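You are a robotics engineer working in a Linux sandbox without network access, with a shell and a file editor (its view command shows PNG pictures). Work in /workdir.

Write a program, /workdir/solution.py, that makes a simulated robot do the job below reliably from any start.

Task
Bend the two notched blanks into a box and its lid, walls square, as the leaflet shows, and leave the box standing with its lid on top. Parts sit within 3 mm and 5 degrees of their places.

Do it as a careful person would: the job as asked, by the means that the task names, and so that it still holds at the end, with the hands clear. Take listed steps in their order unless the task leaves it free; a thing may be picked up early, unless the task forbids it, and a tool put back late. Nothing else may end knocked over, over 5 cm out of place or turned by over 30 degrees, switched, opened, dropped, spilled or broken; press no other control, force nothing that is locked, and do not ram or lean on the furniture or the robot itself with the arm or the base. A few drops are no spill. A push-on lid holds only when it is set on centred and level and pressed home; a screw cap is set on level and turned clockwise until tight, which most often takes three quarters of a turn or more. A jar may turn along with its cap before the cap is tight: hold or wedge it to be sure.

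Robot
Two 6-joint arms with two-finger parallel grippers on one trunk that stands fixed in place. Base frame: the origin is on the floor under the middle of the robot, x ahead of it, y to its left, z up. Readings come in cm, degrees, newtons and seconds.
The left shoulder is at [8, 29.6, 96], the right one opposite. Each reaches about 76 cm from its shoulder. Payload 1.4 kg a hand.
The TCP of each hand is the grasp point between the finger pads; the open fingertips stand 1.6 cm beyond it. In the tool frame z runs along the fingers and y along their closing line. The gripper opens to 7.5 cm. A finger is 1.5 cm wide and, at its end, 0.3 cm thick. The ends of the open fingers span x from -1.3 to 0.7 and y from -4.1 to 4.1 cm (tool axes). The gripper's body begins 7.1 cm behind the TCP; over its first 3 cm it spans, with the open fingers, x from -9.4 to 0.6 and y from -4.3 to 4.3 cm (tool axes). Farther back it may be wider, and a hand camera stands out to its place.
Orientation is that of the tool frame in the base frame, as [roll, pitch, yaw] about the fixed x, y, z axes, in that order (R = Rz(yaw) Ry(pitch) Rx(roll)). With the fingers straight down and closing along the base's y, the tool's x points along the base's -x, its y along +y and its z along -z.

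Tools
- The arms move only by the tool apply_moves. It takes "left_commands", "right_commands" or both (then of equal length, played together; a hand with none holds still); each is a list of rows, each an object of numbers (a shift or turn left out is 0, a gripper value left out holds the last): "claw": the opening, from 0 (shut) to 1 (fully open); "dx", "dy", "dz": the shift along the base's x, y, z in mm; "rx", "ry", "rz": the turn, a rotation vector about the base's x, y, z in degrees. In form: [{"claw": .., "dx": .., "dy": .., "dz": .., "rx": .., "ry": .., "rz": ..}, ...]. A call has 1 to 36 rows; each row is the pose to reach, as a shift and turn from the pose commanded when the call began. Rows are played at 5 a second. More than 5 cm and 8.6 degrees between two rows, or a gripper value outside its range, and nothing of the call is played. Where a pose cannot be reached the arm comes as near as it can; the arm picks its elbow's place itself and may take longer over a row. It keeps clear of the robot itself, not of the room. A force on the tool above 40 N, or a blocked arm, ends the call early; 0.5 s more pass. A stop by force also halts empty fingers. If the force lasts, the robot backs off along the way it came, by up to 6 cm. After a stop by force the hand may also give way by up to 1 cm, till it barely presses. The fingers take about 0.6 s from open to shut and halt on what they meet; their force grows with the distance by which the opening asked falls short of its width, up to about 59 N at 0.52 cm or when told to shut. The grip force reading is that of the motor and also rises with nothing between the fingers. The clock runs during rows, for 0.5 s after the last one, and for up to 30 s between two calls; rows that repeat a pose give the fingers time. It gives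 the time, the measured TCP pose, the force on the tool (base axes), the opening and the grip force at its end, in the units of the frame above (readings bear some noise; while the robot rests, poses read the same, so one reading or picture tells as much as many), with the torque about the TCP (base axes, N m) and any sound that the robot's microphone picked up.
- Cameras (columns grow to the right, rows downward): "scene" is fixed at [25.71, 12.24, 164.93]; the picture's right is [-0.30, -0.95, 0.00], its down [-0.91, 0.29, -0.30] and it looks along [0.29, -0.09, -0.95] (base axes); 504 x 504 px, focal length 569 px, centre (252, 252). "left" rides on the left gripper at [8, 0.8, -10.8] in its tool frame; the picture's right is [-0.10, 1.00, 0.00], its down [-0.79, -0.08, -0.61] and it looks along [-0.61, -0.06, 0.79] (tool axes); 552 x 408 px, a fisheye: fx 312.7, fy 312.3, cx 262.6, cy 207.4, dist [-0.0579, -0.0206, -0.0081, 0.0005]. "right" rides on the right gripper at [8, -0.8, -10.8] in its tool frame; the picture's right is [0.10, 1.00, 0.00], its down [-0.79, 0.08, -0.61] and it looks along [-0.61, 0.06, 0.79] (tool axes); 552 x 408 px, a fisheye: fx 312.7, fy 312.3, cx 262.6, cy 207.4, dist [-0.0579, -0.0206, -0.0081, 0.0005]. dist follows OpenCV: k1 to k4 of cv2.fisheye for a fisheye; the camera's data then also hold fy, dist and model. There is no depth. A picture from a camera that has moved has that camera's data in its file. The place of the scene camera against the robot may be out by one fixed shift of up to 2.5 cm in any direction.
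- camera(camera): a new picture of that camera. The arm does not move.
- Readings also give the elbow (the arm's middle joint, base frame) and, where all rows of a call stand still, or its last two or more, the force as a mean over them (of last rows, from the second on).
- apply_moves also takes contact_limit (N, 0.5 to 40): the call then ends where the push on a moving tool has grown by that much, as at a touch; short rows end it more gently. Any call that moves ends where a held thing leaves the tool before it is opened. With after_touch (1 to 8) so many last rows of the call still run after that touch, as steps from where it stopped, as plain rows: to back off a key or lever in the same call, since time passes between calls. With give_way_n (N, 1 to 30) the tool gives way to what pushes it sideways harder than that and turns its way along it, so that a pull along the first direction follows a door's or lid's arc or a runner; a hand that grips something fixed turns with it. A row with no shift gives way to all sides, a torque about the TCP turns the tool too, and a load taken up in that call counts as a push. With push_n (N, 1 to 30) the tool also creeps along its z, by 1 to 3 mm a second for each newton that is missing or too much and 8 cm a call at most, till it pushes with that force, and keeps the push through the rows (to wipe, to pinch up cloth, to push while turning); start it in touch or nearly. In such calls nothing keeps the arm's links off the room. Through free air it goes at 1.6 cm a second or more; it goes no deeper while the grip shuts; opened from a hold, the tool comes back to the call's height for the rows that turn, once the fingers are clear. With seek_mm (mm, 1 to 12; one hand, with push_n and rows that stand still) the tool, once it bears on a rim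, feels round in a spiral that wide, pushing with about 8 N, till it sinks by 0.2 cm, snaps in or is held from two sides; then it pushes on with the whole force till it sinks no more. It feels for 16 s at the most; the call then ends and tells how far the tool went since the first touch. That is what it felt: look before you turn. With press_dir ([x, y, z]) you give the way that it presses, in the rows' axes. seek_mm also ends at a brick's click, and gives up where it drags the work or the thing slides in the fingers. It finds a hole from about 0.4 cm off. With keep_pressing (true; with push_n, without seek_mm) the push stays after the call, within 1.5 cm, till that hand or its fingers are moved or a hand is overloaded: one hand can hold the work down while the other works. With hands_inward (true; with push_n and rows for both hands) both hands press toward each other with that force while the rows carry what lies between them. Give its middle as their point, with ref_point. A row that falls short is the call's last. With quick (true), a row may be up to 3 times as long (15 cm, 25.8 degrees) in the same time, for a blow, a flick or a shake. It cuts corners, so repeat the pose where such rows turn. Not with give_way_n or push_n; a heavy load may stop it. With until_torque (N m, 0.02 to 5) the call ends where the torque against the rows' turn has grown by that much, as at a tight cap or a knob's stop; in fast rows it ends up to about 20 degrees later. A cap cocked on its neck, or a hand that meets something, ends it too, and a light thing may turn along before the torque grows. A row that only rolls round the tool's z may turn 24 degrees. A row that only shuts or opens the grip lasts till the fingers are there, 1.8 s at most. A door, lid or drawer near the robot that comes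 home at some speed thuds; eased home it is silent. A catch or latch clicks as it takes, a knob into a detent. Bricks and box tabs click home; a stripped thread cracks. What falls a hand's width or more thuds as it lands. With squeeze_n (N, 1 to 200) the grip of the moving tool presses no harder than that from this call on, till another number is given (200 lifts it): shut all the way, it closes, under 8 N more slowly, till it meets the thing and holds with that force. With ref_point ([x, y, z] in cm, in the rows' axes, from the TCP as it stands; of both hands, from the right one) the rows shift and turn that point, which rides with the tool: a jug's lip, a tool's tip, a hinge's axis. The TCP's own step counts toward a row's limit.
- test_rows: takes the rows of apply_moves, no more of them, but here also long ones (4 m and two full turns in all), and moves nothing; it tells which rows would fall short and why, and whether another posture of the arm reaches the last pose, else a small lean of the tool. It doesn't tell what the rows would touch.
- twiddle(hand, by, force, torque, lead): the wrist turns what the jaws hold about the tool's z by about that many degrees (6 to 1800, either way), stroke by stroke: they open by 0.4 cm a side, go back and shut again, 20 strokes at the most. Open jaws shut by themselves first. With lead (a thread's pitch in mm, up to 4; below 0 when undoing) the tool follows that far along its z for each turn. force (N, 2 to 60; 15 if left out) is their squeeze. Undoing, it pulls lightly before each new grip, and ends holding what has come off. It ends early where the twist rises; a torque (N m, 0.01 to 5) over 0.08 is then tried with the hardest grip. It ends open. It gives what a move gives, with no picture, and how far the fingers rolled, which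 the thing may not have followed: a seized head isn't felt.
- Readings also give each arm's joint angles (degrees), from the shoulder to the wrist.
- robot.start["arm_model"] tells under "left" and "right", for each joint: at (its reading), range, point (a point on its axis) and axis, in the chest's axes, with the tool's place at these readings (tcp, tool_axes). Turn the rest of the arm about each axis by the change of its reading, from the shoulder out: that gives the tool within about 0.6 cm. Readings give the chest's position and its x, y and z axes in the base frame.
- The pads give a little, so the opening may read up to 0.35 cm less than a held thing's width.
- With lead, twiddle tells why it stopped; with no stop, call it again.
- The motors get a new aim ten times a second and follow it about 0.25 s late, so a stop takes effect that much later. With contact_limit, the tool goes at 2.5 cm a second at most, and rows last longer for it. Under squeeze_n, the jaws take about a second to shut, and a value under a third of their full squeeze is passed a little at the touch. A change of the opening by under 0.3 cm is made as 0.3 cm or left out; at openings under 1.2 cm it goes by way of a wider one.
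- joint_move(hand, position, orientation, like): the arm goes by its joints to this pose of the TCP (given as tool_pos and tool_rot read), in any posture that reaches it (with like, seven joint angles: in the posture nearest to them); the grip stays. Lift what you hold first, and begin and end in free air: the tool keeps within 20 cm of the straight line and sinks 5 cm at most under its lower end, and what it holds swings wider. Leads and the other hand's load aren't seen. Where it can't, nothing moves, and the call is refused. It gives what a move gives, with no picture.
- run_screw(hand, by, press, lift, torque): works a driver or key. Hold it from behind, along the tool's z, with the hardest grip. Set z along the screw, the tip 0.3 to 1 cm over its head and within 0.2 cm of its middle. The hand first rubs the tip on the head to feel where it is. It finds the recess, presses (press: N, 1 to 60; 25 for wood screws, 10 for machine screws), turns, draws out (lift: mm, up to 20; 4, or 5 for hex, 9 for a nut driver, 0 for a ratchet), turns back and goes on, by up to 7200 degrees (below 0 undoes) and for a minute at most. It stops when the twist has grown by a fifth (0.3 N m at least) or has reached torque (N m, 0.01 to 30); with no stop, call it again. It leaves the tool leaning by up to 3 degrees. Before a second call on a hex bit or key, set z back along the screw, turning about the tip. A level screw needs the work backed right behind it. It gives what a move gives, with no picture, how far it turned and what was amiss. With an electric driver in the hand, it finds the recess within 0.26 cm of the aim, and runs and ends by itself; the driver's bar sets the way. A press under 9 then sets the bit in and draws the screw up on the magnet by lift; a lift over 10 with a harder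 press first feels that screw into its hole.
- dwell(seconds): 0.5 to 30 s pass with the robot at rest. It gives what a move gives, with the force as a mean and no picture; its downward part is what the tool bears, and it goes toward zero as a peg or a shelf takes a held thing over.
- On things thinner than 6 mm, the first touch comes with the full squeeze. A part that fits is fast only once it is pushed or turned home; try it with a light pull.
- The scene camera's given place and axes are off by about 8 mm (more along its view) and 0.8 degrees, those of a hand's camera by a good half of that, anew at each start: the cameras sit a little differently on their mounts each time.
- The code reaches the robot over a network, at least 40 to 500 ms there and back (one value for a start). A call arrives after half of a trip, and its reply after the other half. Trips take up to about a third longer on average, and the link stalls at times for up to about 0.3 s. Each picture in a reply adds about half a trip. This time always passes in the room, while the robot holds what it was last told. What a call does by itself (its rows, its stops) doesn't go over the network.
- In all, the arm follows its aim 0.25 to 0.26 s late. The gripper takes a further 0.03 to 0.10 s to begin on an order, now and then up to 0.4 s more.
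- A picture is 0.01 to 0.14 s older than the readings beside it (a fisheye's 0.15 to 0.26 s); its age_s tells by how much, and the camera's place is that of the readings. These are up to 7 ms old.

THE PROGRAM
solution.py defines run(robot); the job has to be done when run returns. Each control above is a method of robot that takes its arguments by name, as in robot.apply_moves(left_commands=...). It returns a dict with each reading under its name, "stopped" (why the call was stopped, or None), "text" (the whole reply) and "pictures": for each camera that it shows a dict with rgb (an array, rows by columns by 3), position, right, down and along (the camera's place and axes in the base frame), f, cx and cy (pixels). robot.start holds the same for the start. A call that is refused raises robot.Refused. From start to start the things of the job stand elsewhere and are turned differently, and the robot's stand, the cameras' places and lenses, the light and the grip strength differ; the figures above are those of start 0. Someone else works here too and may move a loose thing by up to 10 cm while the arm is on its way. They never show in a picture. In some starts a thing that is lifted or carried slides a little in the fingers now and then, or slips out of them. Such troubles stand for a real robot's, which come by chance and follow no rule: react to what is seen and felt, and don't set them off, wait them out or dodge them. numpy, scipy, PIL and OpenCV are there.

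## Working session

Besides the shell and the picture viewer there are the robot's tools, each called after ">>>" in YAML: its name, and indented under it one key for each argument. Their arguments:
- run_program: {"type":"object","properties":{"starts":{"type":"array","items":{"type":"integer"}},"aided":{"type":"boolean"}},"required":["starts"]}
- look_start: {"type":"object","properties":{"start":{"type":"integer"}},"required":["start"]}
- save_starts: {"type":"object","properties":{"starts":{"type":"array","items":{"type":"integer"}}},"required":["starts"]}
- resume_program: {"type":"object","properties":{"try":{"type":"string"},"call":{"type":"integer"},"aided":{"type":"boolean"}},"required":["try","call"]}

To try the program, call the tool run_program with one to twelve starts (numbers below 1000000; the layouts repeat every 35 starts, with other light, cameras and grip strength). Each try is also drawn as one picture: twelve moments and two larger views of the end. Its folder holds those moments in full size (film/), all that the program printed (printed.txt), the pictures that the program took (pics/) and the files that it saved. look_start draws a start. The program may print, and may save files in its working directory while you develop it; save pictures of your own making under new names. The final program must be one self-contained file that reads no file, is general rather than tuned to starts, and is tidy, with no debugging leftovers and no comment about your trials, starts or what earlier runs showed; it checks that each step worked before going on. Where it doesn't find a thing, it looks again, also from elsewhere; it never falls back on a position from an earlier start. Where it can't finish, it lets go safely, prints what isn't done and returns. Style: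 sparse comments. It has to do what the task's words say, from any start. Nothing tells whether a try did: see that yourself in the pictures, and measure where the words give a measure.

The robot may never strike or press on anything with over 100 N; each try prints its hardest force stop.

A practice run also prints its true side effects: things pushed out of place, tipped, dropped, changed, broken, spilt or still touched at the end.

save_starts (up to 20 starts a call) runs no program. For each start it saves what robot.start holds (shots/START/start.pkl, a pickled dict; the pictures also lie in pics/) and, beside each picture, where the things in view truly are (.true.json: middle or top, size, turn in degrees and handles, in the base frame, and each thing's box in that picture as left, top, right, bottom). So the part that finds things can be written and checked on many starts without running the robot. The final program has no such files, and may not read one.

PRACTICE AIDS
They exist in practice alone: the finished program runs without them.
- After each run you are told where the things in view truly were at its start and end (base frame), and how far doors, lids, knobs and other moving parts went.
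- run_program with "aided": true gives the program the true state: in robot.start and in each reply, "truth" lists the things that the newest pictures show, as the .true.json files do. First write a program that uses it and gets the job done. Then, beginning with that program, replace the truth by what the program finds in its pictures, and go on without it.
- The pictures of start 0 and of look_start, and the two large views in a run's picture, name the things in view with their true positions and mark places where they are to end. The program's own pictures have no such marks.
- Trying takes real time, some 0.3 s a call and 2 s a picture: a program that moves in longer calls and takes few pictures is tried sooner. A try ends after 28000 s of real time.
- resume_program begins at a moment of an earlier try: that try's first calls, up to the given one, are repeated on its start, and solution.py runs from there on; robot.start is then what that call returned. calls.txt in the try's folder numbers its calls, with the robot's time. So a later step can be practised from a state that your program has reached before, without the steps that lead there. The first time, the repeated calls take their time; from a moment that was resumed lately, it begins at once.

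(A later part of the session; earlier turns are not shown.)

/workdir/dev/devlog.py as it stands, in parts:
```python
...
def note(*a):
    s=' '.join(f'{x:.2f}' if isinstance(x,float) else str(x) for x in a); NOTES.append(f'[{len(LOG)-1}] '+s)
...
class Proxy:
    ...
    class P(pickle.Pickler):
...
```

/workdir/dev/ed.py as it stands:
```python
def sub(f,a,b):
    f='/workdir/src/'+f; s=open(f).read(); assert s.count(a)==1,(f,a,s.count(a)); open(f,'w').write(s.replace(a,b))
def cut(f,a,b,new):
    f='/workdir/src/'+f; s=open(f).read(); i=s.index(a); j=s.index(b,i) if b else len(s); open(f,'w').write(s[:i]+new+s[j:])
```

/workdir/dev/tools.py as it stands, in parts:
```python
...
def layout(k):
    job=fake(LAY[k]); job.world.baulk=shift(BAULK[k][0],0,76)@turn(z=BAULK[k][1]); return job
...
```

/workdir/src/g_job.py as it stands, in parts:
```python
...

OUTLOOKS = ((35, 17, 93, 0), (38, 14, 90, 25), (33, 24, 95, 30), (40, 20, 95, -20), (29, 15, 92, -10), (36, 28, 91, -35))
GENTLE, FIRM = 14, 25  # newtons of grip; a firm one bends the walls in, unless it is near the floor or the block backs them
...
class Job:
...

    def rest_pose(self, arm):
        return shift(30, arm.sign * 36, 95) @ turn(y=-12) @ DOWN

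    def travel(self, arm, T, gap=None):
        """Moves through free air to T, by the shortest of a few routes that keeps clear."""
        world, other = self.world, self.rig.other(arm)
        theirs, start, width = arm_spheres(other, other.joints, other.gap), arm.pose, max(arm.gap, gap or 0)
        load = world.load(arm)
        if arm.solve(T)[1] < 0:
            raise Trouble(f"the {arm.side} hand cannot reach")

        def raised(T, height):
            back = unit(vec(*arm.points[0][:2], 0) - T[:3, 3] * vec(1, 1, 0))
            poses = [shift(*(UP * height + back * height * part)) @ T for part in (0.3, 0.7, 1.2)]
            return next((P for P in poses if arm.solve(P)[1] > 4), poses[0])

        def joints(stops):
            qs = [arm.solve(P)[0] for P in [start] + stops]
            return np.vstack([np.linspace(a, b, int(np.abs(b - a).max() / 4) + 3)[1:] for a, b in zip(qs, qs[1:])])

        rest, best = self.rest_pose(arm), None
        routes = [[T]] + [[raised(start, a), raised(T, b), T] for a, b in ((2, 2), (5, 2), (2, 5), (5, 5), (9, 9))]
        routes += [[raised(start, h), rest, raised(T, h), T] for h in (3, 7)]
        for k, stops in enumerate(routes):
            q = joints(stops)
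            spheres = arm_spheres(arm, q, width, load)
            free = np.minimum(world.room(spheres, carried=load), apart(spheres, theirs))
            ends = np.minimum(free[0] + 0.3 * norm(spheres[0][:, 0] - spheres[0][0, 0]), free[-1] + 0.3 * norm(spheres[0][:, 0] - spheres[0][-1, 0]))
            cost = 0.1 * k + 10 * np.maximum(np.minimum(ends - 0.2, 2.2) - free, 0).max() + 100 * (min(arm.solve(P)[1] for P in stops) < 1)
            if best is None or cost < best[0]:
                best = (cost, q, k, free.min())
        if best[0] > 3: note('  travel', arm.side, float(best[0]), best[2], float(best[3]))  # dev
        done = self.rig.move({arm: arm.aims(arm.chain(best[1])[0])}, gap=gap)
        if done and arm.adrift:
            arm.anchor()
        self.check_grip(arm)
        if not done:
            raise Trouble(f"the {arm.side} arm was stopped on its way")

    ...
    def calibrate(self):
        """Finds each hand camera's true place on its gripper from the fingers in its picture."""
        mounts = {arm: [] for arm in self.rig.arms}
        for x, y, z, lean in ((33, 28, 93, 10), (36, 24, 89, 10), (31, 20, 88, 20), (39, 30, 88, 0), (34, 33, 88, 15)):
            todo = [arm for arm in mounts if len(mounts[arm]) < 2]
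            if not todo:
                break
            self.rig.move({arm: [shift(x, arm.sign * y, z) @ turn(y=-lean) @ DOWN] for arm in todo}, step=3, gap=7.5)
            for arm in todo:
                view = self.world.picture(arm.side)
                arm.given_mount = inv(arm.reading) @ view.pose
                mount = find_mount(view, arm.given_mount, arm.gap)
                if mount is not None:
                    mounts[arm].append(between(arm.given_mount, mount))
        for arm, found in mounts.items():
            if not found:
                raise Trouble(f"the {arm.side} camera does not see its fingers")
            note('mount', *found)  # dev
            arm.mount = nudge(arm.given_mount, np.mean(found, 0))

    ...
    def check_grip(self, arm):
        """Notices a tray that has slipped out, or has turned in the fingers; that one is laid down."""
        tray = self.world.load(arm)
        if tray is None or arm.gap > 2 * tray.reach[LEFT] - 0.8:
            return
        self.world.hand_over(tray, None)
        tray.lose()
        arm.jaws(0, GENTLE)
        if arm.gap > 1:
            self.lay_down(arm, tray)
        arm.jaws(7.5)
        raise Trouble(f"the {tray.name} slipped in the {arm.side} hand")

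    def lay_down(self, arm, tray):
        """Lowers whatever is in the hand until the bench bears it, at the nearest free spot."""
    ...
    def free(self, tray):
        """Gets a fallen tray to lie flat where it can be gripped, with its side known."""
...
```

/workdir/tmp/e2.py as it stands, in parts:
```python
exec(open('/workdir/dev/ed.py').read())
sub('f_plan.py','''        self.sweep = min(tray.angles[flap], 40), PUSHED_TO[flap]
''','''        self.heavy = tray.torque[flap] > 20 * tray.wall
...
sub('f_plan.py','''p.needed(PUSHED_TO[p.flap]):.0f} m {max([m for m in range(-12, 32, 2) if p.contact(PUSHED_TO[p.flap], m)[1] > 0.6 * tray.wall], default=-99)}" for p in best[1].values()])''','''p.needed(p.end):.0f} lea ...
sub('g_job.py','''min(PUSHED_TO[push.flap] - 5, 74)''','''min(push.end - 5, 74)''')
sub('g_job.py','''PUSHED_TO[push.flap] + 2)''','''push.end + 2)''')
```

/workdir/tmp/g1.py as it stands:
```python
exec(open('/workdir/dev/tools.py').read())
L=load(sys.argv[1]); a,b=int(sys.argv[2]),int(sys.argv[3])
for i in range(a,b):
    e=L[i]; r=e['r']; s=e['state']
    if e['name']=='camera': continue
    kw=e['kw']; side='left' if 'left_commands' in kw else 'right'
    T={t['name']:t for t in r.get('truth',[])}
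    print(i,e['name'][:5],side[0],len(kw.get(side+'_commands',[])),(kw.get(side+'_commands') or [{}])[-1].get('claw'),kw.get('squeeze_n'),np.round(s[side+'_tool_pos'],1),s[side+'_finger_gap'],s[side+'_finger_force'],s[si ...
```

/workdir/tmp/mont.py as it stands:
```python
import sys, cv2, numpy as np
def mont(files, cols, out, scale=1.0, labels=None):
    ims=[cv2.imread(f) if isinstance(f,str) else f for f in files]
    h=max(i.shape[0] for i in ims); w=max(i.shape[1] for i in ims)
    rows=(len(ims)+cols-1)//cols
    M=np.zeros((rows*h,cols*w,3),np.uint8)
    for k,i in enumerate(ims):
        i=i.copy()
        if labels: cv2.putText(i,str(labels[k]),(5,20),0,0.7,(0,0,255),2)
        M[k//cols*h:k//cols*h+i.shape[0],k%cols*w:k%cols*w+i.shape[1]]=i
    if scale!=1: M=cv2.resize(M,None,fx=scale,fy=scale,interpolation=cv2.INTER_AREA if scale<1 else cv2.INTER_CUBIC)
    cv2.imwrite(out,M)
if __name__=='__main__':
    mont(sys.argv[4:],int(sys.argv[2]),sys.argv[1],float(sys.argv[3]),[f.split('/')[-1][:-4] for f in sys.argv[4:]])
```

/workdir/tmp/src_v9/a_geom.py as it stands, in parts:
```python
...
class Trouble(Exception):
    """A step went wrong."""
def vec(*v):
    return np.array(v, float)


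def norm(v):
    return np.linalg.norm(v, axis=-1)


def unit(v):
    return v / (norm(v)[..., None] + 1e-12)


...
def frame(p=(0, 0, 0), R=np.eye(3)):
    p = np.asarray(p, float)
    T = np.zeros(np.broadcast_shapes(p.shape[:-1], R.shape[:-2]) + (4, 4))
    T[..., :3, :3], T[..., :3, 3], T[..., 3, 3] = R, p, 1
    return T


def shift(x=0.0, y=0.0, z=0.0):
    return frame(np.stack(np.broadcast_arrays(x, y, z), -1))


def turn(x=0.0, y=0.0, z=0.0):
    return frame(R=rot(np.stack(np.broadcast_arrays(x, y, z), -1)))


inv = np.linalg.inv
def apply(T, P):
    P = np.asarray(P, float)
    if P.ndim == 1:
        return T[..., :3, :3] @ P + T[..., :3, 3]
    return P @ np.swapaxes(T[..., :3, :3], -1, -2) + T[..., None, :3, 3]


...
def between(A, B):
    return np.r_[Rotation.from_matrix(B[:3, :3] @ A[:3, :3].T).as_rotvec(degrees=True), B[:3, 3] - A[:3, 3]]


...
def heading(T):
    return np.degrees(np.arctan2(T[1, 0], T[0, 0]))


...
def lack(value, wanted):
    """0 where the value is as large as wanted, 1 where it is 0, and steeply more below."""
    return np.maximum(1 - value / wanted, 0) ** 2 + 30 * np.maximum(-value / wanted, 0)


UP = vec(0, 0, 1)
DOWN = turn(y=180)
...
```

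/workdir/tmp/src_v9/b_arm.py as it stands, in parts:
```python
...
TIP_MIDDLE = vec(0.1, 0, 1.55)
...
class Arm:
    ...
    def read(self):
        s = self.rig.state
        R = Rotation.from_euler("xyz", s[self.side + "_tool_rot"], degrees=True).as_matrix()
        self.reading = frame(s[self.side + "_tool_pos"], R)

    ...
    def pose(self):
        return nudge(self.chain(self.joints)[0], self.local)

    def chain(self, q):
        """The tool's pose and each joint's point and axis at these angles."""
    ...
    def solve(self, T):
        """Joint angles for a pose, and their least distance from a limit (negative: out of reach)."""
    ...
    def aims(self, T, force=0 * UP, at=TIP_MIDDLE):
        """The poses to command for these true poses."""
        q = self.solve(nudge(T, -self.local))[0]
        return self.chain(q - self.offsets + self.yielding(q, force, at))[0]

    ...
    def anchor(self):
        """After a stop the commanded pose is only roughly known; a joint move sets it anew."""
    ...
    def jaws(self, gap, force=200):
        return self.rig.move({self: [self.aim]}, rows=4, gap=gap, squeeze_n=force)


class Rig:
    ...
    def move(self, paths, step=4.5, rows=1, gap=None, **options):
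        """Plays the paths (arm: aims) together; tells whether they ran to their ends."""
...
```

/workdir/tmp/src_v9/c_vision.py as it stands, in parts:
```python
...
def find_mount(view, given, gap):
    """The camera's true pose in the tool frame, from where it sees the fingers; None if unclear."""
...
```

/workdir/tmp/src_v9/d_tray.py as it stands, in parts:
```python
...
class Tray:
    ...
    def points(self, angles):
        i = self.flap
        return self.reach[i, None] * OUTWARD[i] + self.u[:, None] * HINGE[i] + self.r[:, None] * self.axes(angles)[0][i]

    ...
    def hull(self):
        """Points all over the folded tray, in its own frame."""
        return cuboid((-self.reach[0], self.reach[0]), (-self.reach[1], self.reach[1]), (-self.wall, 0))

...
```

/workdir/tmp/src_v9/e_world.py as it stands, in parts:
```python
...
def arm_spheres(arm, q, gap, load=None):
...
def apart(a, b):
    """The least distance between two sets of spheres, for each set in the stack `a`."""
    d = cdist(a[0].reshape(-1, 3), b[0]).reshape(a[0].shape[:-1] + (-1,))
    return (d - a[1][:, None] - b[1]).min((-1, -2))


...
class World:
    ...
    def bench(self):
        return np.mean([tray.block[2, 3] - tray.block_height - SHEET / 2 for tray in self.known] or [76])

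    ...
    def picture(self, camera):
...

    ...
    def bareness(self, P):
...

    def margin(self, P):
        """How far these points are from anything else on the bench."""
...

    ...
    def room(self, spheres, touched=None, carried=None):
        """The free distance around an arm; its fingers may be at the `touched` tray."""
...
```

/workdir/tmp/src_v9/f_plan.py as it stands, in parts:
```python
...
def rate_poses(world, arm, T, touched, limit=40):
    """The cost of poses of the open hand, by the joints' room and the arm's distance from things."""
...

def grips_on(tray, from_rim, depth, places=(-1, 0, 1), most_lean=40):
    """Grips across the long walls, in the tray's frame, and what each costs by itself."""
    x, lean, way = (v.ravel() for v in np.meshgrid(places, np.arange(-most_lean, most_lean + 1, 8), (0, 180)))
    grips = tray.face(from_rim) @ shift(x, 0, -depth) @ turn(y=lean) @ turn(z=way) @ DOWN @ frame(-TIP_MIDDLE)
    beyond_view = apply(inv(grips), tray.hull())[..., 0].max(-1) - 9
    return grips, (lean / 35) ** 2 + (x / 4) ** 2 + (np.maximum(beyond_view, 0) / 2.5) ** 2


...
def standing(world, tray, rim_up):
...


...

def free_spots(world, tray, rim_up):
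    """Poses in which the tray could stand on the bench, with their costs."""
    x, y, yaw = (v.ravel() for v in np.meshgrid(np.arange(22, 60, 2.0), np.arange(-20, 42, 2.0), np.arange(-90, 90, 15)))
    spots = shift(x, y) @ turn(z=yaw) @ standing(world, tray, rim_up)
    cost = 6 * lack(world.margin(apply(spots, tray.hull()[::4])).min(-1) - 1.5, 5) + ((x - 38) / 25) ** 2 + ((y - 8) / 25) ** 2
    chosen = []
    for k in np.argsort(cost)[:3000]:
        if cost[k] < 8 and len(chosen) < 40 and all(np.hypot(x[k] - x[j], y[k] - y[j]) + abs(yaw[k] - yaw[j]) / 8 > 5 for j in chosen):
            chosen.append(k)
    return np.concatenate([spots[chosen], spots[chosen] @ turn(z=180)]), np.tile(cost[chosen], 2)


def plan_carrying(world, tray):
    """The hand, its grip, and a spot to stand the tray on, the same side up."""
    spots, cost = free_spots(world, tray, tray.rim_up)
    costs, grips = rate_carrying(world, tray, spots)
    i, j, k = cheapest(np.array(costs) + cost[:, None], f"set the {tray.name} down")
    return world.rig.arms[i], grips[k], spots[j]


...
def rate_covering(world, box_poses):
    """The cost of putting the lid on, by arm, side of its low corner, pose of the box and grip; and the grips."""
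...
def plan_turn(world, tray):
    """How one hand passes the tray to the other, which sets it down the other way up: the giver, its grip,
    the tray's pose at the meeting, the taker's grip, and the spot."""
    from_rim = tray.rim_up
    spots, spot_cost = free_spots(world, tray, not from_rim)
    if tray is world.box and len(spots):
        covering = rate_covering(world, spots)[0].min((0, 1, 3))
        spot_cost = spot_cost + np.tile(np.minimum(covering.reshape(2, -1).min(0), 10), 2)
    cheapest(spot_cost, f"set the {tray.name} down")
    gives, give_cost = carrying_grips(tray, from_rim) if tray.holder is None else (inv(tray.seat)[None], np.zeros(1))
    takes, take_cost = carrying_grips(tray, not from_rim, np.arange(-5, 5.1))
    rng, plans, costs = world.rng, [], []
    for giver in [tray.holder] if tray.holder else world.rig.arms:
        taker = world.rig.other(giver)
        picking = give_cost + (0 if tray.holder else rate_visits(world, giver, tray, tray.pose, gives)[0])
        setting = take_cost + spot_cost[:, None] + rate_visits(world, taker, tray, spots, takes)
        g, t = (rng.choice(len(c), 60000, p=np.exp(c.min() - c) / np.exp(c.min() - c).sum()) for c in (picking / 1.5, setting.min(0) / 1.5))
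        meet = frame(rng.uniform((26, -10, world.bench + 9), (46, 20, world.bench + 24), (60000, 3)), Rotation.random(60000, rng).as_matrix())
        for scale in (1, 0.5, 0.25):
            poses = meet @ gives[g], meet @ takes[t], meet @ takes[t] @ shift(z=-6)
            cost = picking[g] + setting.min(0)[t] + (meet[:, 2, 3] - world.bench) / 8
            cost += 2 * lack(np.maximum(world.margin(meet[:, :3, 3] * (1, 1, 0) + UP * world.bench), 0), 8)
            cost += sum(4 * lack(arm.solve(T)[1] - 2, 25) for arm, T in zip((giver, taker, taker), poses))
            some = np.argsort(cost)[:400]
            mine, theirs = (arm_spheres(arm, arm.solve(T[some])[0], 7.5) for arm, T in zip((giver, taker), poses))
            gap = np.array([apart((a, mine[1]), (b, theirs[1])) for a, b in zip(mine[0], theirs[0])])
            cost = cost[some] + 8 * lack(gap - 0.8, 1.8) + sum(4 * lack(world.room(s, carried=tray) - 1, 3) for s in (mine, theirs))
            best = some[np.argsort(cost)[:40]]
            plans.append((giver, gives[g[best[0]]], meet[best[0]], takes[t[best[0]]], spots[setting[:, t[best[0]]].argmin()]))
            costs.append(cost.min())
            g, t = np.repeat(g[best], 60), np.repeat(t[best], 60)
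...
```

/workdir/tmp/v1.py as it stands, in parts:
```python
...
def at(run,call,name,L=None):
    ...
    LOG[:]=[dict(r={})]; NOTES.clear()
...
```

```bash
cd /workdir; python3 tmp/g1.py 073_start7 938 996 | cut -c1-190 | awk 'NR<14 || NR%4==0 || NR>44'; sed -n 1,75p src/d_tray.py
```

```text
938 apply l 3 None None [49.  19.8 78.4] 7.48 0.0 [-2.8, 0.4, 1.0]  [95.2, 94.9] [48.9, 20.2, 76.0] 0
939 apply l 6 0.0 14 [49.1 19.8 78.3] 5.3 10.6 [-0.4, 0.2, -0.1]  [95.2, 94.9] [48.9, 20.1, 76.1] 0
940 apply l 4 None None [49.  19.7 78.7] 5.3 11.0 [2.6, -0.8, -1.3]  [95.2, 94.9] [48.9, 20.1, 76.4] 0
941 apply l 4 None None [49.  19.8 79. ] 5.3 10.3 [1.4, 0.1, -1.3]  [95.2, 94.9] [48.8, 20.1, 76.7] 0
942 apply l 4 None None [49.  19.7 79.7] 5.3 11.4 [1.2, -0.2, -2.3]  [95.2, 94.9] [48.9, 20.1, 77.3] 0
943 apply l 4 None None [49.  19.8 80.3] 5.3 11.2 [-0.1, -0.2, -1.8]  [95.2, 94.9] [48.9, 20.1, 78.0] 0
944 apply l 4 None None [49.1 19.7 81. ] 5.3 10.8 [-1.7, -0.1, -0.9]  [95.2, 95.0] [49.0, 20.0, 78.7] 0
945 apply l 4 None None [49.  19.7 81.6] 4.22 0.0 [-1.2, 0.6, -0.2] stopped in row 4 (left hand):  [95.3, 95.0] [48.6, 20.1, 76.0] 0
946 apply l 6 0.0 14 [49.  19.7 81.6] 1.2 0.0 [-0.6, -0.4, 0.3]  [95.3, 95.0] [48.6, 20.1, 76.0] 0
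947 apply l 7 None None [48.7 19.6 87.5] 0.0 0.2 [2.6, -0.8, -0.4]  [95.3, 95.0] [48.6, 20.1, 76.0] 0
948 joint r 0 None None [ 31.2 -36.   94.9] 0.0 40.5 [1.0, 0.0, 0.4]  [95.3, 95.0] [48.6, 20.1, 76.0] 0
949 apply l 3 None None [48.8 19.6 87.5] 0.0 0.0 [1.1, 0.0, 1.3]  [95.3, 95.0] [48.6, 20.1, 76.0] 0
950 apply l 3 None None [48.9 19.6 87.4] 0.0 0.0 [-0.1, 1.2, 1.0]  [95.3, 95.0] [48.6, 20.1, 76.0] 0
953 apply l 3 None None [48.9 19.6 86.6] 0.0 0.1 [0.6, -0.1, 1.4]  [95.3, 95.0] [48.6, 20.1, 76.0] 0
957 apply l 3 None None [48.8 19.6 85.6] 0.0 0.1 [0.8, -0.2, 0.3]  [95.3, 95.0] [48.6, 20.1, 76.0] 0
961 apply l 3 None None [48.8 19.5 84.7] 0.0 0.1 [-0.2, 1.0, 0.7]  [95.3, 95.0] [48.6, 20.1, 76.0] 0
965 apply l 3 None None [48.9 19.5 83.7] 0.0 0.0 [0.9, 0.2, 1.4]  [95.3, 95.0] [48.6, 20.1, 76.0] 0
969 apply l 3 None None [48.8 19.6 82.7] 0.0 0.0 [-0.3, -0.4, 1.0]  [95.3, 95.0] [48.6, 20.1, 76.0] 0
973 apply l 3 None None [48.9 19.7 81.6] 0.0 0.0 [-1.0, 0.3, 0.6]  [95.3, 95.0] [48.6, 20.1, 76.0] 0
977 apply l 3 None None [48.8 19.6 80.6] 0.0 0.1 [-1.8, -0.5, 0.3]  [95.3, 95.0] [48.6, 20.1, 76.0] 0
981 apply l 3 None None [48.8 19.6 79.6] 0.0 0.0 [-1.4, 0.4, 0.3]  [95.3, 95.0] [48.6, 20.1, 76.0] 0
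982 apply l 3 None None [48.9 19.5 79.2] 0.0 0.1 [0.1, 0.3, 0.9]  [95.3, 95.0] [48.6, 20.1, 76.0] 0
983 apply l 3 None None [48.8 19.6 79.1] 0.0 0.0 [-0.1, 0.5, 1.0]  [95.3, 95.0] [48.6, 20.1, 76.0] 0
984 apply l 3 None None [49.  19.5 78.8] 0.0 0.1 [-2.2, 0.4, 0.2]  [95.3, 95.0] [48.6, 20.1, 76.0] 0
985 apply l 3 None None [49.  19.5 78.7] 0.0 0.0 [-0.6, 0.9, 1.9]  [95.3, 95.0] [48.6, 20.1, 76.0] 0
986 apply l 3 None None [49.  19.5 78.5] 0.0 0.2 [-0.5, 0.4, 1.0]  [95.3, 95.0] [48.6, 20.1, 76.0] 0
987 apply l 3 None None [48.8 19.6 78.2] 0.0 0.1 [-2.3, 0.0, 0.8]  [95.3, 95.0] [48.6, 20.1, 76.0] 0
988 apply l 3 None None [48.9 19.5 77.9] 0.0 0.2 [-0.9, 0.0, 0.4]  [95.3, 95.0] [48.6, 20.1, 76.0] 0
989 apply l 3 None None [48.9 19.6 77.9] 0.0 0.1 [-0.9, 0.4, 4.5]  [95.3, 95.0] [48.6, 20.1, 76.0] 0
990 apply l 3 None None [48.9 19.5 77.8] 0.0 0.1 [0.8, 0.0, 9.5]  [95.3, 95.0] [48.6, 20.1, 76.0] 0
991 apply l 6 1.0 200 [49.  19.6 77.8] 4.9 0.1 [0.6, 1.0, 10.9]  [76.0, 75.1] [48.6, 20.1, 76.0] 0
992 apply l 10 None None [48.9 19.5 84.6] 4.92 0.1 [0.0, 0.4, -1.4]  [76.0, 75.0] [48.5, 20.0, 82.6] 0
993 apply l 6 1.0 200 [48.9 19.5 84.6] 4.92 0.1 [0.3, -0.1, -1.6]  [75.9, 75.0] [48.5, 20.0, 82.6] 0
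994 apply l 6 None None [49.  19.5 87.2] 4.92 0.1 [-0.5, -0.9, -1.7]  [75.9, 74.9] [48.6, 20.0, 85.2] 1
995 apply l 15 None None [31.2 35.9 94.7] 4.92 0.0 [1.2, -1.3, -0.5]  [75.9, 74.8] [30.9, 35.7, 92.8] 1


# ---------------------------------------------------------------- the blanks

SHEET = 0.07
FAR, LEFT, NEAR, RIGHT = range(4)
LONG, ENDS = [LEFT, RIGHT], [NEAR, FAR]
OUTWARD = np.array([(1, 0, 0), (0, 1, 0), (-1, 0, 0), (0, -1, 0)], float)
HINGE = np.cross(UP, OUTWARD)


class Tray:
    """A blank: its floor is the x-y plane of `pose`, and its four flaps fold toward -z."""

    def __init__(self, name, length, width, wall, block_height):
        self.name, self.wall, self.block_height = name, wall, block_height
        self.reach = vec(length, width, length, width) / 2
        self.span = vec(width, length, width, length) / 2
        self.angles = np.zeros(4)
        self.seat = self.holder = self.vacated = self.home = None
        self.resting = None  # the end flap that lies on the block, after the blank has shifted along it
        self.side_known, self.lost, self.formed = True, False, False
        self.torque = 6.8 * self.span  # N cm that bend each flap, about
        self.bearable = np.minimum(2.4 * self.span * wall, 33)  # newtons; pressed harder, a fingertip digs in
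        self.grip_depth = 0.4 + 0.6 * wall
        rows = []
        for i, span in enumerate(self.span):
            for u in np.arange(0.25 - span, span - 0.2, 0.25):
                rows += [(i, u, wall, 0), (i, u, 0, 2)]
            rows += [(i, s * span, r, s) for r in np.arange(0.3, wall - 0.15, 0.2) for s in (-1, 1)]
        rows = np.array(sorted(rows, key=lambda row: (row[0], row[3])))
        self.flap, self.u, self.r = rows[:, 0].astype(int), rows[:, 1], rows[:, 2]
        self.kind = rows[:, 3].astype(int)
        self.edge = 4 * self.flap + self.kind + 1

    @property
    def pose(self):
        return self.seat if self.holder is None else self.holder.pose @ self.seat

    @pose.setter
    def pose(self, T):
        self.seat = T if self.holder is None else inv(self.holder.pose) @ T

    @property
    def folded(self):
        return self.angles.min() > 80

    @property
    def crosswise(self):
        return abs(abs(heading(self.pose)) - 90) < 33

    @property
    def rim_up(self):
        """In a hand: whether its rim would be up with the fingers pointing down."""
        return self.seat[2, 2] < 0 if self.holder is None else self.seat[2, 2] > 0

    @property
    def block(self):
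        """The pose of the top of its forming block."""
        return self.pose if self.vacated is None else self.vacated

    def lose(self):
        """It has left its block and may have come to rest in any way."""
        self.vacated, self.side_known, self.lost = self.block, False, True

    def face(self, rim):
        """The frame of its floor or of its rim, with z pointing away from the tray."""
        return shift(z=-self.wall) @ turn(x=180) if rim else np.eye(4)

    def axes(self, angles):
        """Each flap's direction from its hinge, and its outer normal."""
        c, s = np.cos(np.radians(angles))[:, None], np.sin(np.radians(angles))[:, None]
        return c * OUTWARD - s * UP, s * OUTWARD + c * UP

    def points(self, angles):
```

```bash
cd /workdir; cat > tmp/c9.py <<'E'
exec(open('/workdir/dev/tools.py').read())
job=layout(17); w=job.world
for x,y,z,lean,yaw in ((33,28,93,10,0),(36,24,89,10,0),(34,24,90,-20,0),(37,26,90,0,55),(30,22,89,-25,20),(39,30,88,0,0),(40,28,89,-10,40),(32,30,90,-10,70),(34,30,97,35,0),(36,26,89,-5,-50)):
    out=[]
    for a in job.rig.arms:
        T=shift(x,a.sign*y,z)@turn(z=-a.sign*yaw)@turn(y=-lean)@DOWN; q,room=a.solve(T)
        out.append((round(float(room)),round(float(w.room(arm_spheres(a,q,7.5))),1),arm_spheres(a,q,7.5)))
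    print((x,y,z,lean,yaw),out[0][:2],out[1][:2],round(float(apart(out[0][2],out[1][2])),1))
E
python3 tmp/c9.py; python3 tmp/s.py 073_start2 2,3,5,6,8,9 "k=1,cols=3" 2>&1 | tail -2; cat tmp/s.py | head
```

```text
(33, 28, 93, 10, 0) (33, 12.8) (33, 13.1) 44.0
(36, 24, 89, 10, 0) (41, 7.8) (41, 8.4) 36.1
(34, 24, 90, -20, 0) (8, 3.1) (8, 3.1) 36.1
(37, 26, 90, 0, 55) (28, 8.2) (28, 8.2) 30.9
(30, 22, 89, -25, 20) (9, 6.2) (9, 6.2) 25.7
(39, 30, 88, 0, 0) (30, 3.7) (30, 3.8) 48.1
(40, 28, 89, -10, 40) (17, 1.6) (17, 1.6) 34.8
(32, 30, 90, -10, 70) (27, 12.6) (27, 12.6) 36.0
(34, 30, 97, 35, 0) (47, 14.1) (47, 14.1) 48.0
(36, 26, 89, -5, -50) (28, 7.3) (28, 7.4) 35.1
  File "<string>", line 17, in pic
IndexError: list index out of range
import sys
exec(open('dev/tools.py').read())
L=load(sys.argv[1]); idx=[int(a) for a in sys.argv[2].split(',')]
kw=eval('dict(%s)'%(sys.argv[3] if len(sys.argv)>3 else ''))
sheet(L,idx,**kw)
```

```bash
cd /workdir; cat > /tmp/e.py <<'E'
exec(open('/workdir/dev/ed.py').read())
sub('g_job.py','''        arm.jaws(0, GENTLE)
        if arm.gap > 1:
            self.lay_down(arm, tray)
''','''        arm.jaws(0, GENTLE)
        arm.jaws(0, GENTLE)  # a gentle grip closes slowly
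        if arm.gap > 1.5:
            self.lay_down(arm, tray)
''')
E
python3 /tmp/e.py
cat > dev/x20.py <<'E'
def run(robot):
    job=Job(robot); out=[]
    for x,y,z,lean,yaw in ((33,28,93,10,0),(36,24,89,10,0),(37,26,90,0,55),(32,30,90,-10,70),(32,23,90,-18,10),(36,26,89,-5,-50),(34,30,97,35,0)):
        job.rig.move({arm: [shift(x, arm.sign * y, z) @turn(z=-arm.sign*yaw)@ turn(y=-lean) @ DOWN] for arm in job.rig.arms}, step=3, gap=7.5)
        s=''
        for arm in job.rig.arms:
            view = job.world.picture(arm.side)
            arm.given_mount = inv(arm.reading) @ view.pose
            mount = find_mount(view, arm.given_mount, arm.gap)
            s+='-' if mount is None else 'Y'
            note(arm.side,None if mount is None else between(arm.given_mount,mount))
        out.append(s)
    print(*out)
E
dev/build.sh dev/x20.py
```

```text
(no output)
```

>>> run_program:
  starts: [2,17,37,52,10,45]
  aided: true

```text
start 2: the program ran to its end; ended at 22 s after 21 calls; force stops 0; side effects: none; picture: runs/074_start2/film.png
truly, at the start (base frame, cm): 
truly, at the end (base frame, cm): 
Y- Y- YY YY YY YY Y-

start 17: the program ran to its end; ended at 19 s after 21 calls; force stops 0; side effects: none; picture: runs/074_start17/film.png
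truly, at the start (base frame, cm): 
truly, at the end (base frame, cm): 
Y- Y- Y- YY YY YY YY

start 37: the program ran to its end; ended at 28 s after 21 calls; force stops 0; side effects: none; picture: runs/074_start37/film.png
truly, at the start (base frame, cm): 
truly, at the end (base frame, cm): 
Y- Y- YY YY YY YY Y-

start 52: the program ran to its end; ended at 27 s after 21 calls; force stops 0; side effects: none; picture: runs/074_start52/film.png
truly, at the start (base frame, cm): 
truly, at the end (base frame, cm): 
Y- Y- Y- YY YY YY Y-

start 10: the program ran to its end; ended at 20 s after 21 calls; force stops 0; side effects: none; picture: runs/074_start10/film.png
truly, at the start (base frame, cm): 
truly, at the end (base frame, cm): 
YY YY Y- -- Y- YY --

start 45: the program ran to its end; ended at 23 s after 21 calls; force stops 0; side effects: none; picture: runs/074_start45/film.png
truly, at the start (base frame, cm): 
truly, at the end (base frame, cm): 
YY YY Y- -- -- -Y --
```

```bash
cd /workdir; for r in 2 17 45; do for s in left right; do grep "$s \[" runs/074_start$r/notes.txt | cut -c1-70; echo; done; done | head -44
```

```text
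[2] left [-0.01 -0.08 -0.16  0.61  0.13 -1.02]
[5] left [ 0.02 -0.01 -0.19  0.58  0.12 -1.03]
[8] left [-0.07 -0.11 -0.06  0.51  0.19 -0.99]
[11] left [-0.12 -0.17 -0.15  0.57  0.21 -1.03]
[14] left [-0.2  -0.16 -0.18  0.63  0.11 -1.  ]
[17] left [-0.19  0.06 -0.21  0.66  0.07 -1.02]
[20] left [-0.12 -0.02 -0.17  0.59  0.14 -1.01]

[9] right [-0.14  0.54  0.07  0.36  0.24 -0.03]
[12] right [-0.25  0.59 -0.08  0.34  0.22 -0.01]
[15] right [-0.09  0.59 -0.04  0.31  0.16 -0.  ]
[18] right [-0.04  0.33 -0.12  0.3   0.18 -0.  ]

[2] left [ 0.28 -0.09 -0.32 -0.73  0.18  0.75]
[5] left [ 0.31 -0.09 -0.28 -0.7   0.2   0.73]
[8] left [ 0.24  0.04 -0.39 -0.67  0.24  0.72]
[11] left [ 0.38 -0.09 -0.36 -0.61  0.31  0.72]
[14] left [ 0.24 -0.06 -0.34 -0.68  0.22  0.7 ]
[17] left [ 0.32 -0.08 -0.41 -0.67  0.06  0.69]
[20] left [ 0.3  -0.11 -0.36 -0.69  0.19  0.81]

[12] right [-0.06  0.39 -0.16 -0.28 -0.41  0.37]
[15] right [ 0.02  0.43 -0.07 -0.36 -0.39  0.36]
[18] right [ 0.09  0.47 -0.13 -0.39 -0.33  0.37]
[21] right [-0.06  0.38 -0.13 -0.39 -0.4   0.45]

[2] left [ 0.24  0.12 -0.09  0.21  0.13 -0.36]
[5] left [ 0.27  0.08 -0.09  0.22  0.09 -0.33]
[8] left [ 0.3   0.03 -0.03  0.21  0.04 -0.35]

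[3] right [ 0.05  0.1  -0.21  0.42  0.18  0.18]
[6] right [ 0.09  0.08 -0.21  0.47  0.2   0.19]
[18] right [ 0.09  0.09 -0.35  0.47  0.13  0.2 ]
```

```bash
cd /workdir; cat > /tmp/e.py <<'E'
exec(open('/workdir/dev/ed.py').read())
sub('g_job.py','''        for x, y, z, lean in ((33, 28, 93, 10), (36, 24, 89, 10), (31, 20, 88, 20), (39, 30, 88, 0), (34, 33, 88, 15)):
''','''        for x, y, z, lean, yaw in BACKDROPS:
''')
sub('g_job.py','''shift(x, arm.sign * y, z) @ turn(y=-lean) @ DOWN] for arm in todo}''','''shift(x, arm.sign * y, z) @ turn(0, 0, arm.sign * yaw) @ turn(y=-lean) @ DOWN] for arm in todo}''')
sub('g_job.py','''OUTLOOKS = (''','''BACKDROPS = ((33, 28, 93, 10, 0), (36, 26, 89, -5, 50), (32, 23, 90, -18, -10), (36, 24, 89, 10, 0), (32, 30, 90, -10, -70),
             (37, 26, 90, 0, -55), (39, 30, 88, 0, 0), (31, 20, 88, 20, 0))  # the dark fingers only show against a light one
OUTLOOKS = (''')
sub('g_job.py','turn(0, 0, arm.sign * yaw)','turn(z=arm.sign * yaw)')
E
python3 /tmp/e.py; python3 dev/snap.py 073_start7 | tr '\n' ' ' | cut -c1-900; echo; python3 dev/snap.py 073_start12 | tr '\n' ' ' | cut -c1-1200; echo; grep -v " see \|fallen?\|lift \|    . at \|  choose" runs/073_start12/notes.txt | awk -F'[][]' '$2>=590 && $2<660' | cut -c1-200 | head -20
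```

```text
0:work 6:survey 14:form 14:fold 24:stroke 56:squeeze 79:slew 98:fold 107:stroke 141:press_home 153:survey 161:slew 178:form 178:fold 183:stroke 208:fold 218:stroke 241:survey 249:fold 256:stroke 272:survey 280:fold 286:stroke 305:squeeze 315:fold 320:stroke 345:squeeze 365:slew 378:fold 383:stroke 425:survey 433:fold 443:stroke 462:press_home 475:survey 483:slew 500:assemble 500:orient 500:turn_over 500:pick 535:set_down 550:orient 550:pick 568:set_down 585:cover 587:work 587:survey 595:assemble 595:orient 595:pick 618:set_down 633:cover 635:work 635:survey 643:assemble 643:orient 643:pick 666:set_down 682:cover 684:work 684:survey 692:assemble 692:orient 692:pick 713:set_down 729:cover 731:work 731:survey 739:assemble 739:orient 739:pick 759:set_down 776:cover 778:work 778:survey 786:assemble 786:orient 786:pick 807:set_down 823:cover 825:work 825:survey 833:assemble 833:orient 833:pick

0:work 8:survey 16:form 16:fold 26:stroke 53:squeeze 75:slew 89:fold 98:stroke 128:press_home 143:survey 151:slew 170:form 170:fold 175:stroke 206:fold 212:stroke 251:squeeze 262:fold 267:stroke 283:squeeze 294:fold 299:stroke 323:survey 331:fold 337:stroke 352:survey 360:fold 366:stroke 380:survey 388:fold 394:stroke 407:squeeze 426:slew 445:fold 450:stroke 490:survey 498:fold 504:stroke 521:survey 529:fold 540:stroke 557:press_home 570:survey 578:slew 600:assemble 600:orient 600:turn_over 600:pick 640:set_down 645:work 645:survey 671:work 671:survey 687:assemble 687:orient 694:work 694:survey 718:assemble 718:orient 720:work 720:survey 736:assemble 736:orient 738:work 738:survey 754:assemble 754:orient 756:work 756:survey 772:assemble 772:orient 774:work 774:survey 790:assemble 790:orient 792:work 792:survey 808:assemble 808:orient 810:work 810:survey 822:assemble 822:orient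 

[590]   slewed [-0.37 -0.64  0.71  0.1  -0.19  0.04] [-0.22  0.03  0.7 ] 5.92 [44.63 -8.71] [92.7 88.6 89.9 89.6] [44.5 -8.6 79.2] 76.0 179 [44.6 -8.6 77.5]
[593]   slewed [ 0.56  0.03  4.52 -0.05  0.06  0.08] [-2.72 -0.92  0.21] 5.92 [44.64 -8.65] [92.5 88.8 89.8 90.0] [44.3 -7.8 79.3] -3.0 179 [44.3 -7.8 77.5]
[597]   slewed [0.65 0.24 0.51 0.04 0.06 0.24] [-1.62 -1.93  0.2 ] 5.90 [45.02 -4.1 ] [92.4 88.9 89.8 90.2] [44.9 -3.6 79.2] -3.0 179 [44.9 -3.6 77.5]
[600]   slewn [45.14 -3.91 78.61] -3.24 [92.4 89.0 89.8 90.2] [45.0 -3.6 79.1] -3.0 180 [44.9 -3.6 77.5]
[600]   lid on? -5.11 0.22 [92.4 89.0 89.8 90.2] [45.0 -3.6 79.1] -3.0 180 [44.9 -3.6 77.5]
[600]   cheapest set the box down 0.62
[600]   cheapest turn the box over 6.79
[611]   grasp 542 20.70 [-0.22 -0.12  0.8 ] [90.1 91.0 91.1 90.5] [44.0 9.8 80.5] 18.0 179 [44.0 9.9 78.2]
[622]   picked 2.12 1.39 [ 0.1   0.43 -1.82] [90.1 91.0 91.0 90.4] [44.2 10.0 86.3] 18.0 179 [44.0 9.9 78.2]
[622]   cheapest set the box down 0.59
[622]   cheapest turn the box over 4.14
[622] turn right [ 33.81 -14.64  85.45] [38.   24.   75.64] -120.00
[636]   grasp 542 12.90 [-0.53  1.1   0.27] [90.1 91.1 91.0 90.6] [34.1 -14.7 86.0] 16.0 85 [44.0 9.9 78.2]
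[640]   travel left 4.79 7 1.79
[641] STOPPED stopped in row 27 (left hand): the held thing left the tool; the commanded pose is now the measured one
[641] !! heard thud, thud
[642] !! heard thud
[643] TROUBLE the box slipped in the left hand [- - - -] [-4.5 26.6 2.9] 6.0 86 [44.0 9.9 78.2] | [92.4 89.0 89.8 90.2] [45.0 -3.6 79.1] -3.0 180 [44.9 -3.6 77.5]
```

```bash
cd /workdir; cat > tmp/t5.py <<'E'
exec(open('/workdir/tmp/v1.py').read().split("if __name__")[0])
job,args,R=at('073_start12',640,'set_down'); w=job.world; tray,spot=args; arm=tray.holder
print(w.baulk[:3,3], arm.pose[:3,3], arm.joints.round(), tray.pose[:3,3])
T=shift(z=2.5)@spot@inv(tray.seat); print(arm.solve(T))
other=job.rig.other(arm); theirs=arm_spheres(other,other.joints,other.gap); start=arm.pose
def raised(T, height):
    back = unit(vec(*arm.points[0][:2], 0) - T[:3, 3] * vec(1, 1, 0))
    poses = [shift(*(UP * height + back * height * part)) @ T for part in (0.3, 0.7, 1.2)]
    return next((P for P in poses if arm.solve(P)[1] > 4), poses[0])
def joints(stops):
    qs = [arm.solve(P)[0] for P in [start] + stops]
    return np.vstack([np.linspace(a, b, int(np.abs(b - a).max() / 4) + 3)[1:] for a, b in zip(qs, qs[1:])])
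rest=job.rest_pose(arm)
routes = [[T]] + [[raised(start, a), raised(T, b), T] for a, b in ((2, 2), (5, 2), (2, 5), (5, 5), (9, 9))]
routes += [[raised(start, h), rest, raised(T, h), T] for h in (3, 7)]
for stops in routes:
    q=joints(stops); sp=arm_spheres(arm,q,arm.gap,tray); free=np.minimum(w.room(sp,carried=tray),apart(sp,theirs)); P=(arm.chain(q)[0]@tray.seat)[:,:3,3]
    k=free.argmin(); print(len(q),k,free.min().round(1),P[k].round(),'bare',w.bareness(P).min().round(1),P[w.bareness(P).argmin()].round(),'top',P[:,2].max().round(),[int(arm.solve(S)[1]) for S in stops])
cv2.imwrite('tmp/m.png',cv2.resize(np.clip(w.bare*15,0,255).astype('u1')[::-1,::-1],None,fx=3,fy=3))
E
python3 tmp/t5.py
```

```text
[57.    0.   76.21] [ 32.93 -12.83  89.74] [ 48.  28. 128. -50.  53. -27.] [ 34.11 -15.22  85.9 ]
(array([ -5.23,  34.06, 103.17,  47.11,  82.39,  54.92]), np.float64(40.89183279633602))
26 10 -4.0 [42.  3. 77.] bare 8.6 [ 35. -14.  85.] top 85.0 [40]
31 14 -2.5 [41.  5. 79.] bare 6.8 [ 34. -15.  88.] top 88.0 [41, 37, 40]
30 15 -2.6 [41.  6. 80.] bare 6.8 [ 33. -14.  91.] top 91.0 [46, 37, 40]
34 15 -2.3 [41.  6. 80.] bare 6.8 [ 34. -15.  88.] top 88.0 [41, 32, 40]
33 16 -1.4 [41.  7. 82.] bare 6.8 [ 33. -14.  91.] top 91.0 [46, 32, 40]
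36 14 1.0 [39.  2. 87.] bare 6.6 [ 33. -13.  95.] top 95.0 [47, 25, 40]
51 12 -0.6 [44.  6. 86.] bare 0.0 [27. 36. 91.] top 91.0 [43, 29, 36, 40]
52 14 1.8 [43.  8. 89.] bare 0.0 [27. 36. 91.] top 93.0 [46, 29, 29, 40]
```

View /workdir/tmp/m.png

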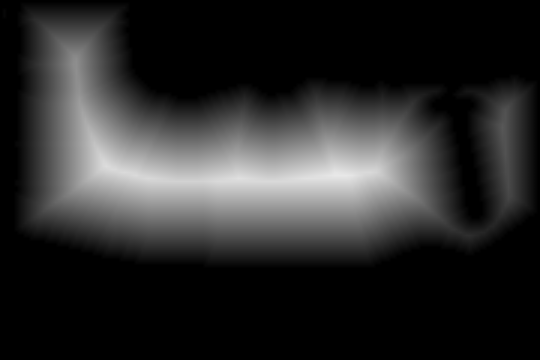

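```bash
cd /workdir; cat > /tmp/e.py <<'E'
exec(open('/workdir/dev/ed.py').read())
s=open('/workdir/src/g_job.py').read()
a=s.index("    def rest_pose(self, arm):"); b=s.index("        if done and arm.adrift:\n            arm.anchor()")
s=s[:a]+'''    def travel(self, arm, T, gap=None):
        if arm.solve(T)[1] < 0:
            raise Trouble(f"the {arm.side} hand cannot reach")
        done = self.rig.move({arm: arm.aims(plan_route(self.world, arm, T, max(arm.gap, gap or 0)))}, gap=gap)
'''+s[b:]
s=s.replace("self.rest_pose(arm)","rest_pose(self.world, arm)")
open('/workdir/src/g_job.py','w').write(s)
sub('f_plan.py','''def grips_on(''','''def rest_pose(world, arm):
    """Out of the way; with a load, over the bench."""
    if world.load(arm) is None:
        return shift(30, arm.sign * 36, 95) @ turn(y=-12) @ DOWN
    poses = shift(np.arange(30, 52, 2), 4 + arm.sign * 22, 91) @ turn(y=-12) @ DOWN
    return poses[np.argmin(4 * lack(world.bareness(poses[:, :3, 3]), 15) + rate_poses(world, arm, poses, None))]


def plan_route(world, arm, T, gap):
    """Poses through free air to T, by the shortest of a few routes that keeps clear; a load stays low and over the bench."""
    other, start, load = world.rig.other(arm), arm.pose, world.load(arm)
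    theirs, point = arm_spheres(other, other.joints, other.gap), TIP_MIDDLE if load is None else load.seat[:3, 3]

    def raised(P, height):
        back = unit(vec(*arm.points[0][:2], 0) - P[:3, 3] * vec(1, 1, 0))
        poses = [frame(UP * height + back * height * part) @ P for part in (0.3, 0.7, 1.2)]
        return next((Q for Q in poses if arm.solve(Q)[1] > 4), poses[0])

    def level(height):
        poses = arm.chain(np.linspace(arm.solve(start)[0], arm.solve(T)[0], 6))[0]
        places = np.linspace(apply(start, point), apply(T, point), 6)
        places[:, 2] = places[:, 2].max() + height
        return list(frame(places - apply(poses, point)) @ poses)[1:-1]

    routes = [[]] + [[raised(start, a), raised(T, b)] for a, b in ((2, 2), (5, 2), (2, 5), (5, 5))]
    routes += [[raised(start, a), *level(h), raised(T, a)] for a, h in ((2, 1), (4, 3), (5, 6), (7, 9))]
    routes += [[raised(start, 9), raised(T, 9)]] + [[raised(start, h), rest_pose(world, arm), raised(T, h)] for h in (3, 7)]
    costs, ways = [], []
    for k, stops in enumerate(routes):
        qs, room = arm.solve(np.array([start] + stops + [T]))
        q = np.vstack([np.linspace(a, b, int(np.abs(b - a).max() / 4) + 3)[1:] for a, b in zip(qs, qs[1:])])
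        spheres, poses = arm_spheres(arm, q, gap, load), arm.chain(q)[0]
        free, places = np.minimum(world.room(spheres, carried=load), apart(spheres, theirs)), apply(poses, point)
        ends = np.min([free[i] + 0.3 * norm(spheres[0][:, 0] - spheres[0][i, 0]) for i in (0, -1)], 0)
        cost = 0.1 * k + 10 * np.maximum(np.minimum(ends - 0.2, 2.2) - free, 0).max() + 100 * (room[1:].min() < 1)
        if load is not None:
            exposed = 12 * lack(world.bareness(places), 12) + places[:, 2] / 8
            cost += exposed.max() - exposed[[0, -1]].max()
        costs.append(cost)
        ways.append(poses)
        if min(costs) < 0.1 * (k + 1):
            break
    if min(costs) > 3: note('  travel', arm.side, np.round(costs, 1))  # dev
    return ways[np.argmin(costs)]


def grips_on(''')
sub('f_plan.py','''    return np.concatenate([spots[chosen], spots[chosen] @ turn(z=180)]), np.tile(cost[chosen], 2)
''','''    spots, cost = np.concatenate([spots[chosen], spots[chosen] @ turn(z=180)]), np.tile(cost[chosen], 2)
    if chosen and tray is world.box and rim_up:  # one hand has to reach both the lid and this spot
        cost += np.tile(np.minimum(rate_covering(world, spots)[0].min((0, 1, 3)).reshape(2, -1).min(0), 16), 2)
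    elif tray is world.lid and world.box.rim_up:
        cost += np.minimum(norm((spots - world.box.pose)[:, :2, 3]) / 10, 3) ** 2
    return spots, cost
''')
sub('f_plan.py','''    if tray is world.box and len(spots):
        covering = rate_covering(world, spots)[0].min((0, 1, 3))
        spot_cost = spot_cost + np.tile(np.minimum(covering.reshape(2, -1).min(0), 10), 2)
''','')
sub('f_plan.py','''            cost += 2 * lack(np.maximum(world.margin(meet[:, :3, 3] * (1, 1, 0) + UP * world.bench), 0), 8)
''','''            below = meet[:, :3, 3] * (1, 1, 0) + UP * world.bench
            cost += 2 * lack(np.maximum(world.margin(below), 0), 8) + 10 * lack(world.bareness(below), 15)
''')
E
python3 /tmp/e.py; cat > tmp/t6.py <<'E'
exec(open('/workdir/tmp/v1.py').read().split("if __name__")[0])
import time
job,args,R=at('073_start12',640,'set_down'); w=job.world; tray,spot=args; arm=tray.holder
P=plan_route(w,arm,shift(z=2.5)@spot@inv(tray.seat),5.4); print((P@tray.seat)[::4,:3,3].round()); print(rest_pose(w,arm)[:3,3])
job,args,R=at('073_start7',500,'assemble'); w=job.world; t=time.time()
spots,cost=free_spots(w,job.box,True); print(time.time()-t)
cov=rate_covering(w,spots)[0].min((1,3))
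for k in np.argsort(cost[:len(cost)//2])[:12]: print(spots[k,:2,3],round(heading(spots[k])),cost[k].round(1),cov[:,k].round(1),cov[:,k+len(cost)//2].round(1))
p=plan_turn(w,job.box); print(p[0].side,p[2][:3,3],p[4][:3,3]); print(NOTES)
cv2.imwrite('tmp/m.png',cv2.resize(np.clip(w.bare*15,0,255).astype('u1')[::-1,::-1],None,fx=3,fy=3))
E
python3 tmp/t6.py
```

```text
[[ 34. -15.  87.]
 [ 34. -13.  90.]
 [ 35. -10.  89.]
 [ 35.  -6.  89.]
 [ 36.  -2.  89.]
 [ 36.   2.  89.]
 [ 36.   6.  89.]
 [ 37.  11.  89.]
 [ 37.  16.  89.]
 [ 37.  23.  83.]
 [ 38.  24.  78.]]
[40. 26. 91.]
0.3299269676208496
[50. 20.] -15 16.5 [ 33.  602.2] [205.9 699.6]
[48. 22.] 15 16.5 [ 33.  444.9] [187.  626.4]
[50. 22.] -45 16.6 [ 33.  827.9] [201.6 822.4]
[44. 26.] -90 16.6 [ 26.7 648.2] [ 27.9 458.7]
[46. 26.] 75 16.6 [ 27.8 443.1] [ 27.1 804.3]
[46. 26.] -60 16.6 [ 29.3 780.7] [ 41.5 684.2]
[48. 26.] 0 16.7 [ 33. 630.] [186.7 777.6]
[48. 26.] 45 16.7 [ 33.  444.8] [167.2 821.6]
[50. 24.] -75 16.7 [ 26.7 769.8] [121.  625.6]
[52. 24.] 75 16.7 [ 28.  516.4] [ 33.2 774.9]
[52. 24.] 30 16.7 [ 33.  499.1] [210.6 838.5]
[50. 26.] -30 16.7 [ 33.  908.9] [196.  928.4]
right [47.36 20.73 88.89] [50.   20.   76.19]
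['[0]   cheapest set the box down 16.46', '[0]   cheapest turn the box over 21.42']
```

```bash
cd /workdir; cat > /tmp/e.py <<'E'
exec(open('/workdir/dev/ed.py').read())
cut('f_plan.py','def free_spots(','def plan_carrying(','''def free_spots(world, tray, rim_up):
    """Poses in which the tray could stand on the bench, with their costs. One hand has to reach both trays later."""
    x, y, yaw = (v.ravel() for v in np.meshgrid(np.arange(22, 60, 2.0), np.arange(-26, 42, 2.0), np.arange(-90, 90, 15)))
    spots, other = shift(x, y) @ turn(z=yaw) @ standing(world, tray, rim_up), world.lid if tray is world.box else world.box
    cost = 6 * lack(world.margin(apply(spots, tray.hull()[::4])).min(-1) - 1.5, 5) + ((x - 38) / 25) ** 2
    cost += (np.hypot(y, 2 * (y - other.pose[1, 3])) / 45) ** 2
    chosen = []
    for k in np.argsort(cost)[:4000]:
        if cost[k] < 9 and len(chosen) < 70 and all(np.hypot(x[k] - x[j], y[k] - y[j]) + abs(yaw[k] - yaw[j]) / 8 > 6 for j in chosen):
            chosen.append(k)
    spots, cost = np.concatenate([spots[chosen], spots[chosen] @ turn(z=180)]), np.tile(cost[chosen], 2)
    if chosen and tray is world.box and rim_up:
        cost += np.tile(np.minimum(rate_covering(world, spots)[0].min((0, 1, 3)).reshape(2, -1).min(0), 16), 2)
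    return spots, cost


''')
E
python3 /tmp/e.py; python3 tmp/t6.py | tail -16; cat dev/ed.py
```

```text
[40. 26. 91.]
0.49621081352233887
[46. -2.] -15 3.1 [33.   0.2] [256.1 264.3]
[50. -4.] 0 3.7 [33.   0.3] [305.6 340.7]
[44. -4.] 15 4.3 [30.6  0.1] [258.3 326.7]
[ 48. -22.] 15 4.8 [609.2   0.1] [984.1 319.8]
[40. -2.] -90 5.7 [ 33.  240.1] [209.9   0.1]
[40. -2.] 75 6.2 [194.3   0.1] [ 34.7 319.9]
[ 54. -20.] 15 6.7 [625.3   0.2] [1017.5  333.3]
[44. 20.] 45 6.7 [29.2  1.6] [ 31.6 377. ]
[ 40. -26.] 75 6.7 [739.9   0.1] [327.5   2.4]
[56. -4.] -15 9.9 [37.4  4.7] [342.6 366.4]
[50. 20.] -15 18.6 [ 33.  602.2] [205.9 699.6]
[48. 22.] 15 18.9 [ 33.  444.9] [187.  626.4]
right [47.28 -2.17 93.56] [46.   -2.   76.19]
['[0]   cheapest set the box down 3.07', '[0]   cheapest turn the box over 8.90']
def sub(f,a,b):
    f='/workdir/src/'+f; s=open(f).read(); assert s.count(a)==1,(f,a,s.count(a)); open(f,'w').write(s.replace(a,b))
def cut(f,a,b,new):
    f='/workdir/src/'+f; s=open(f).read(); i=s.index(a); j=s.index(b,i) if b else len(s); open(f,'w').write(s[:i]+new+s[j:])
```

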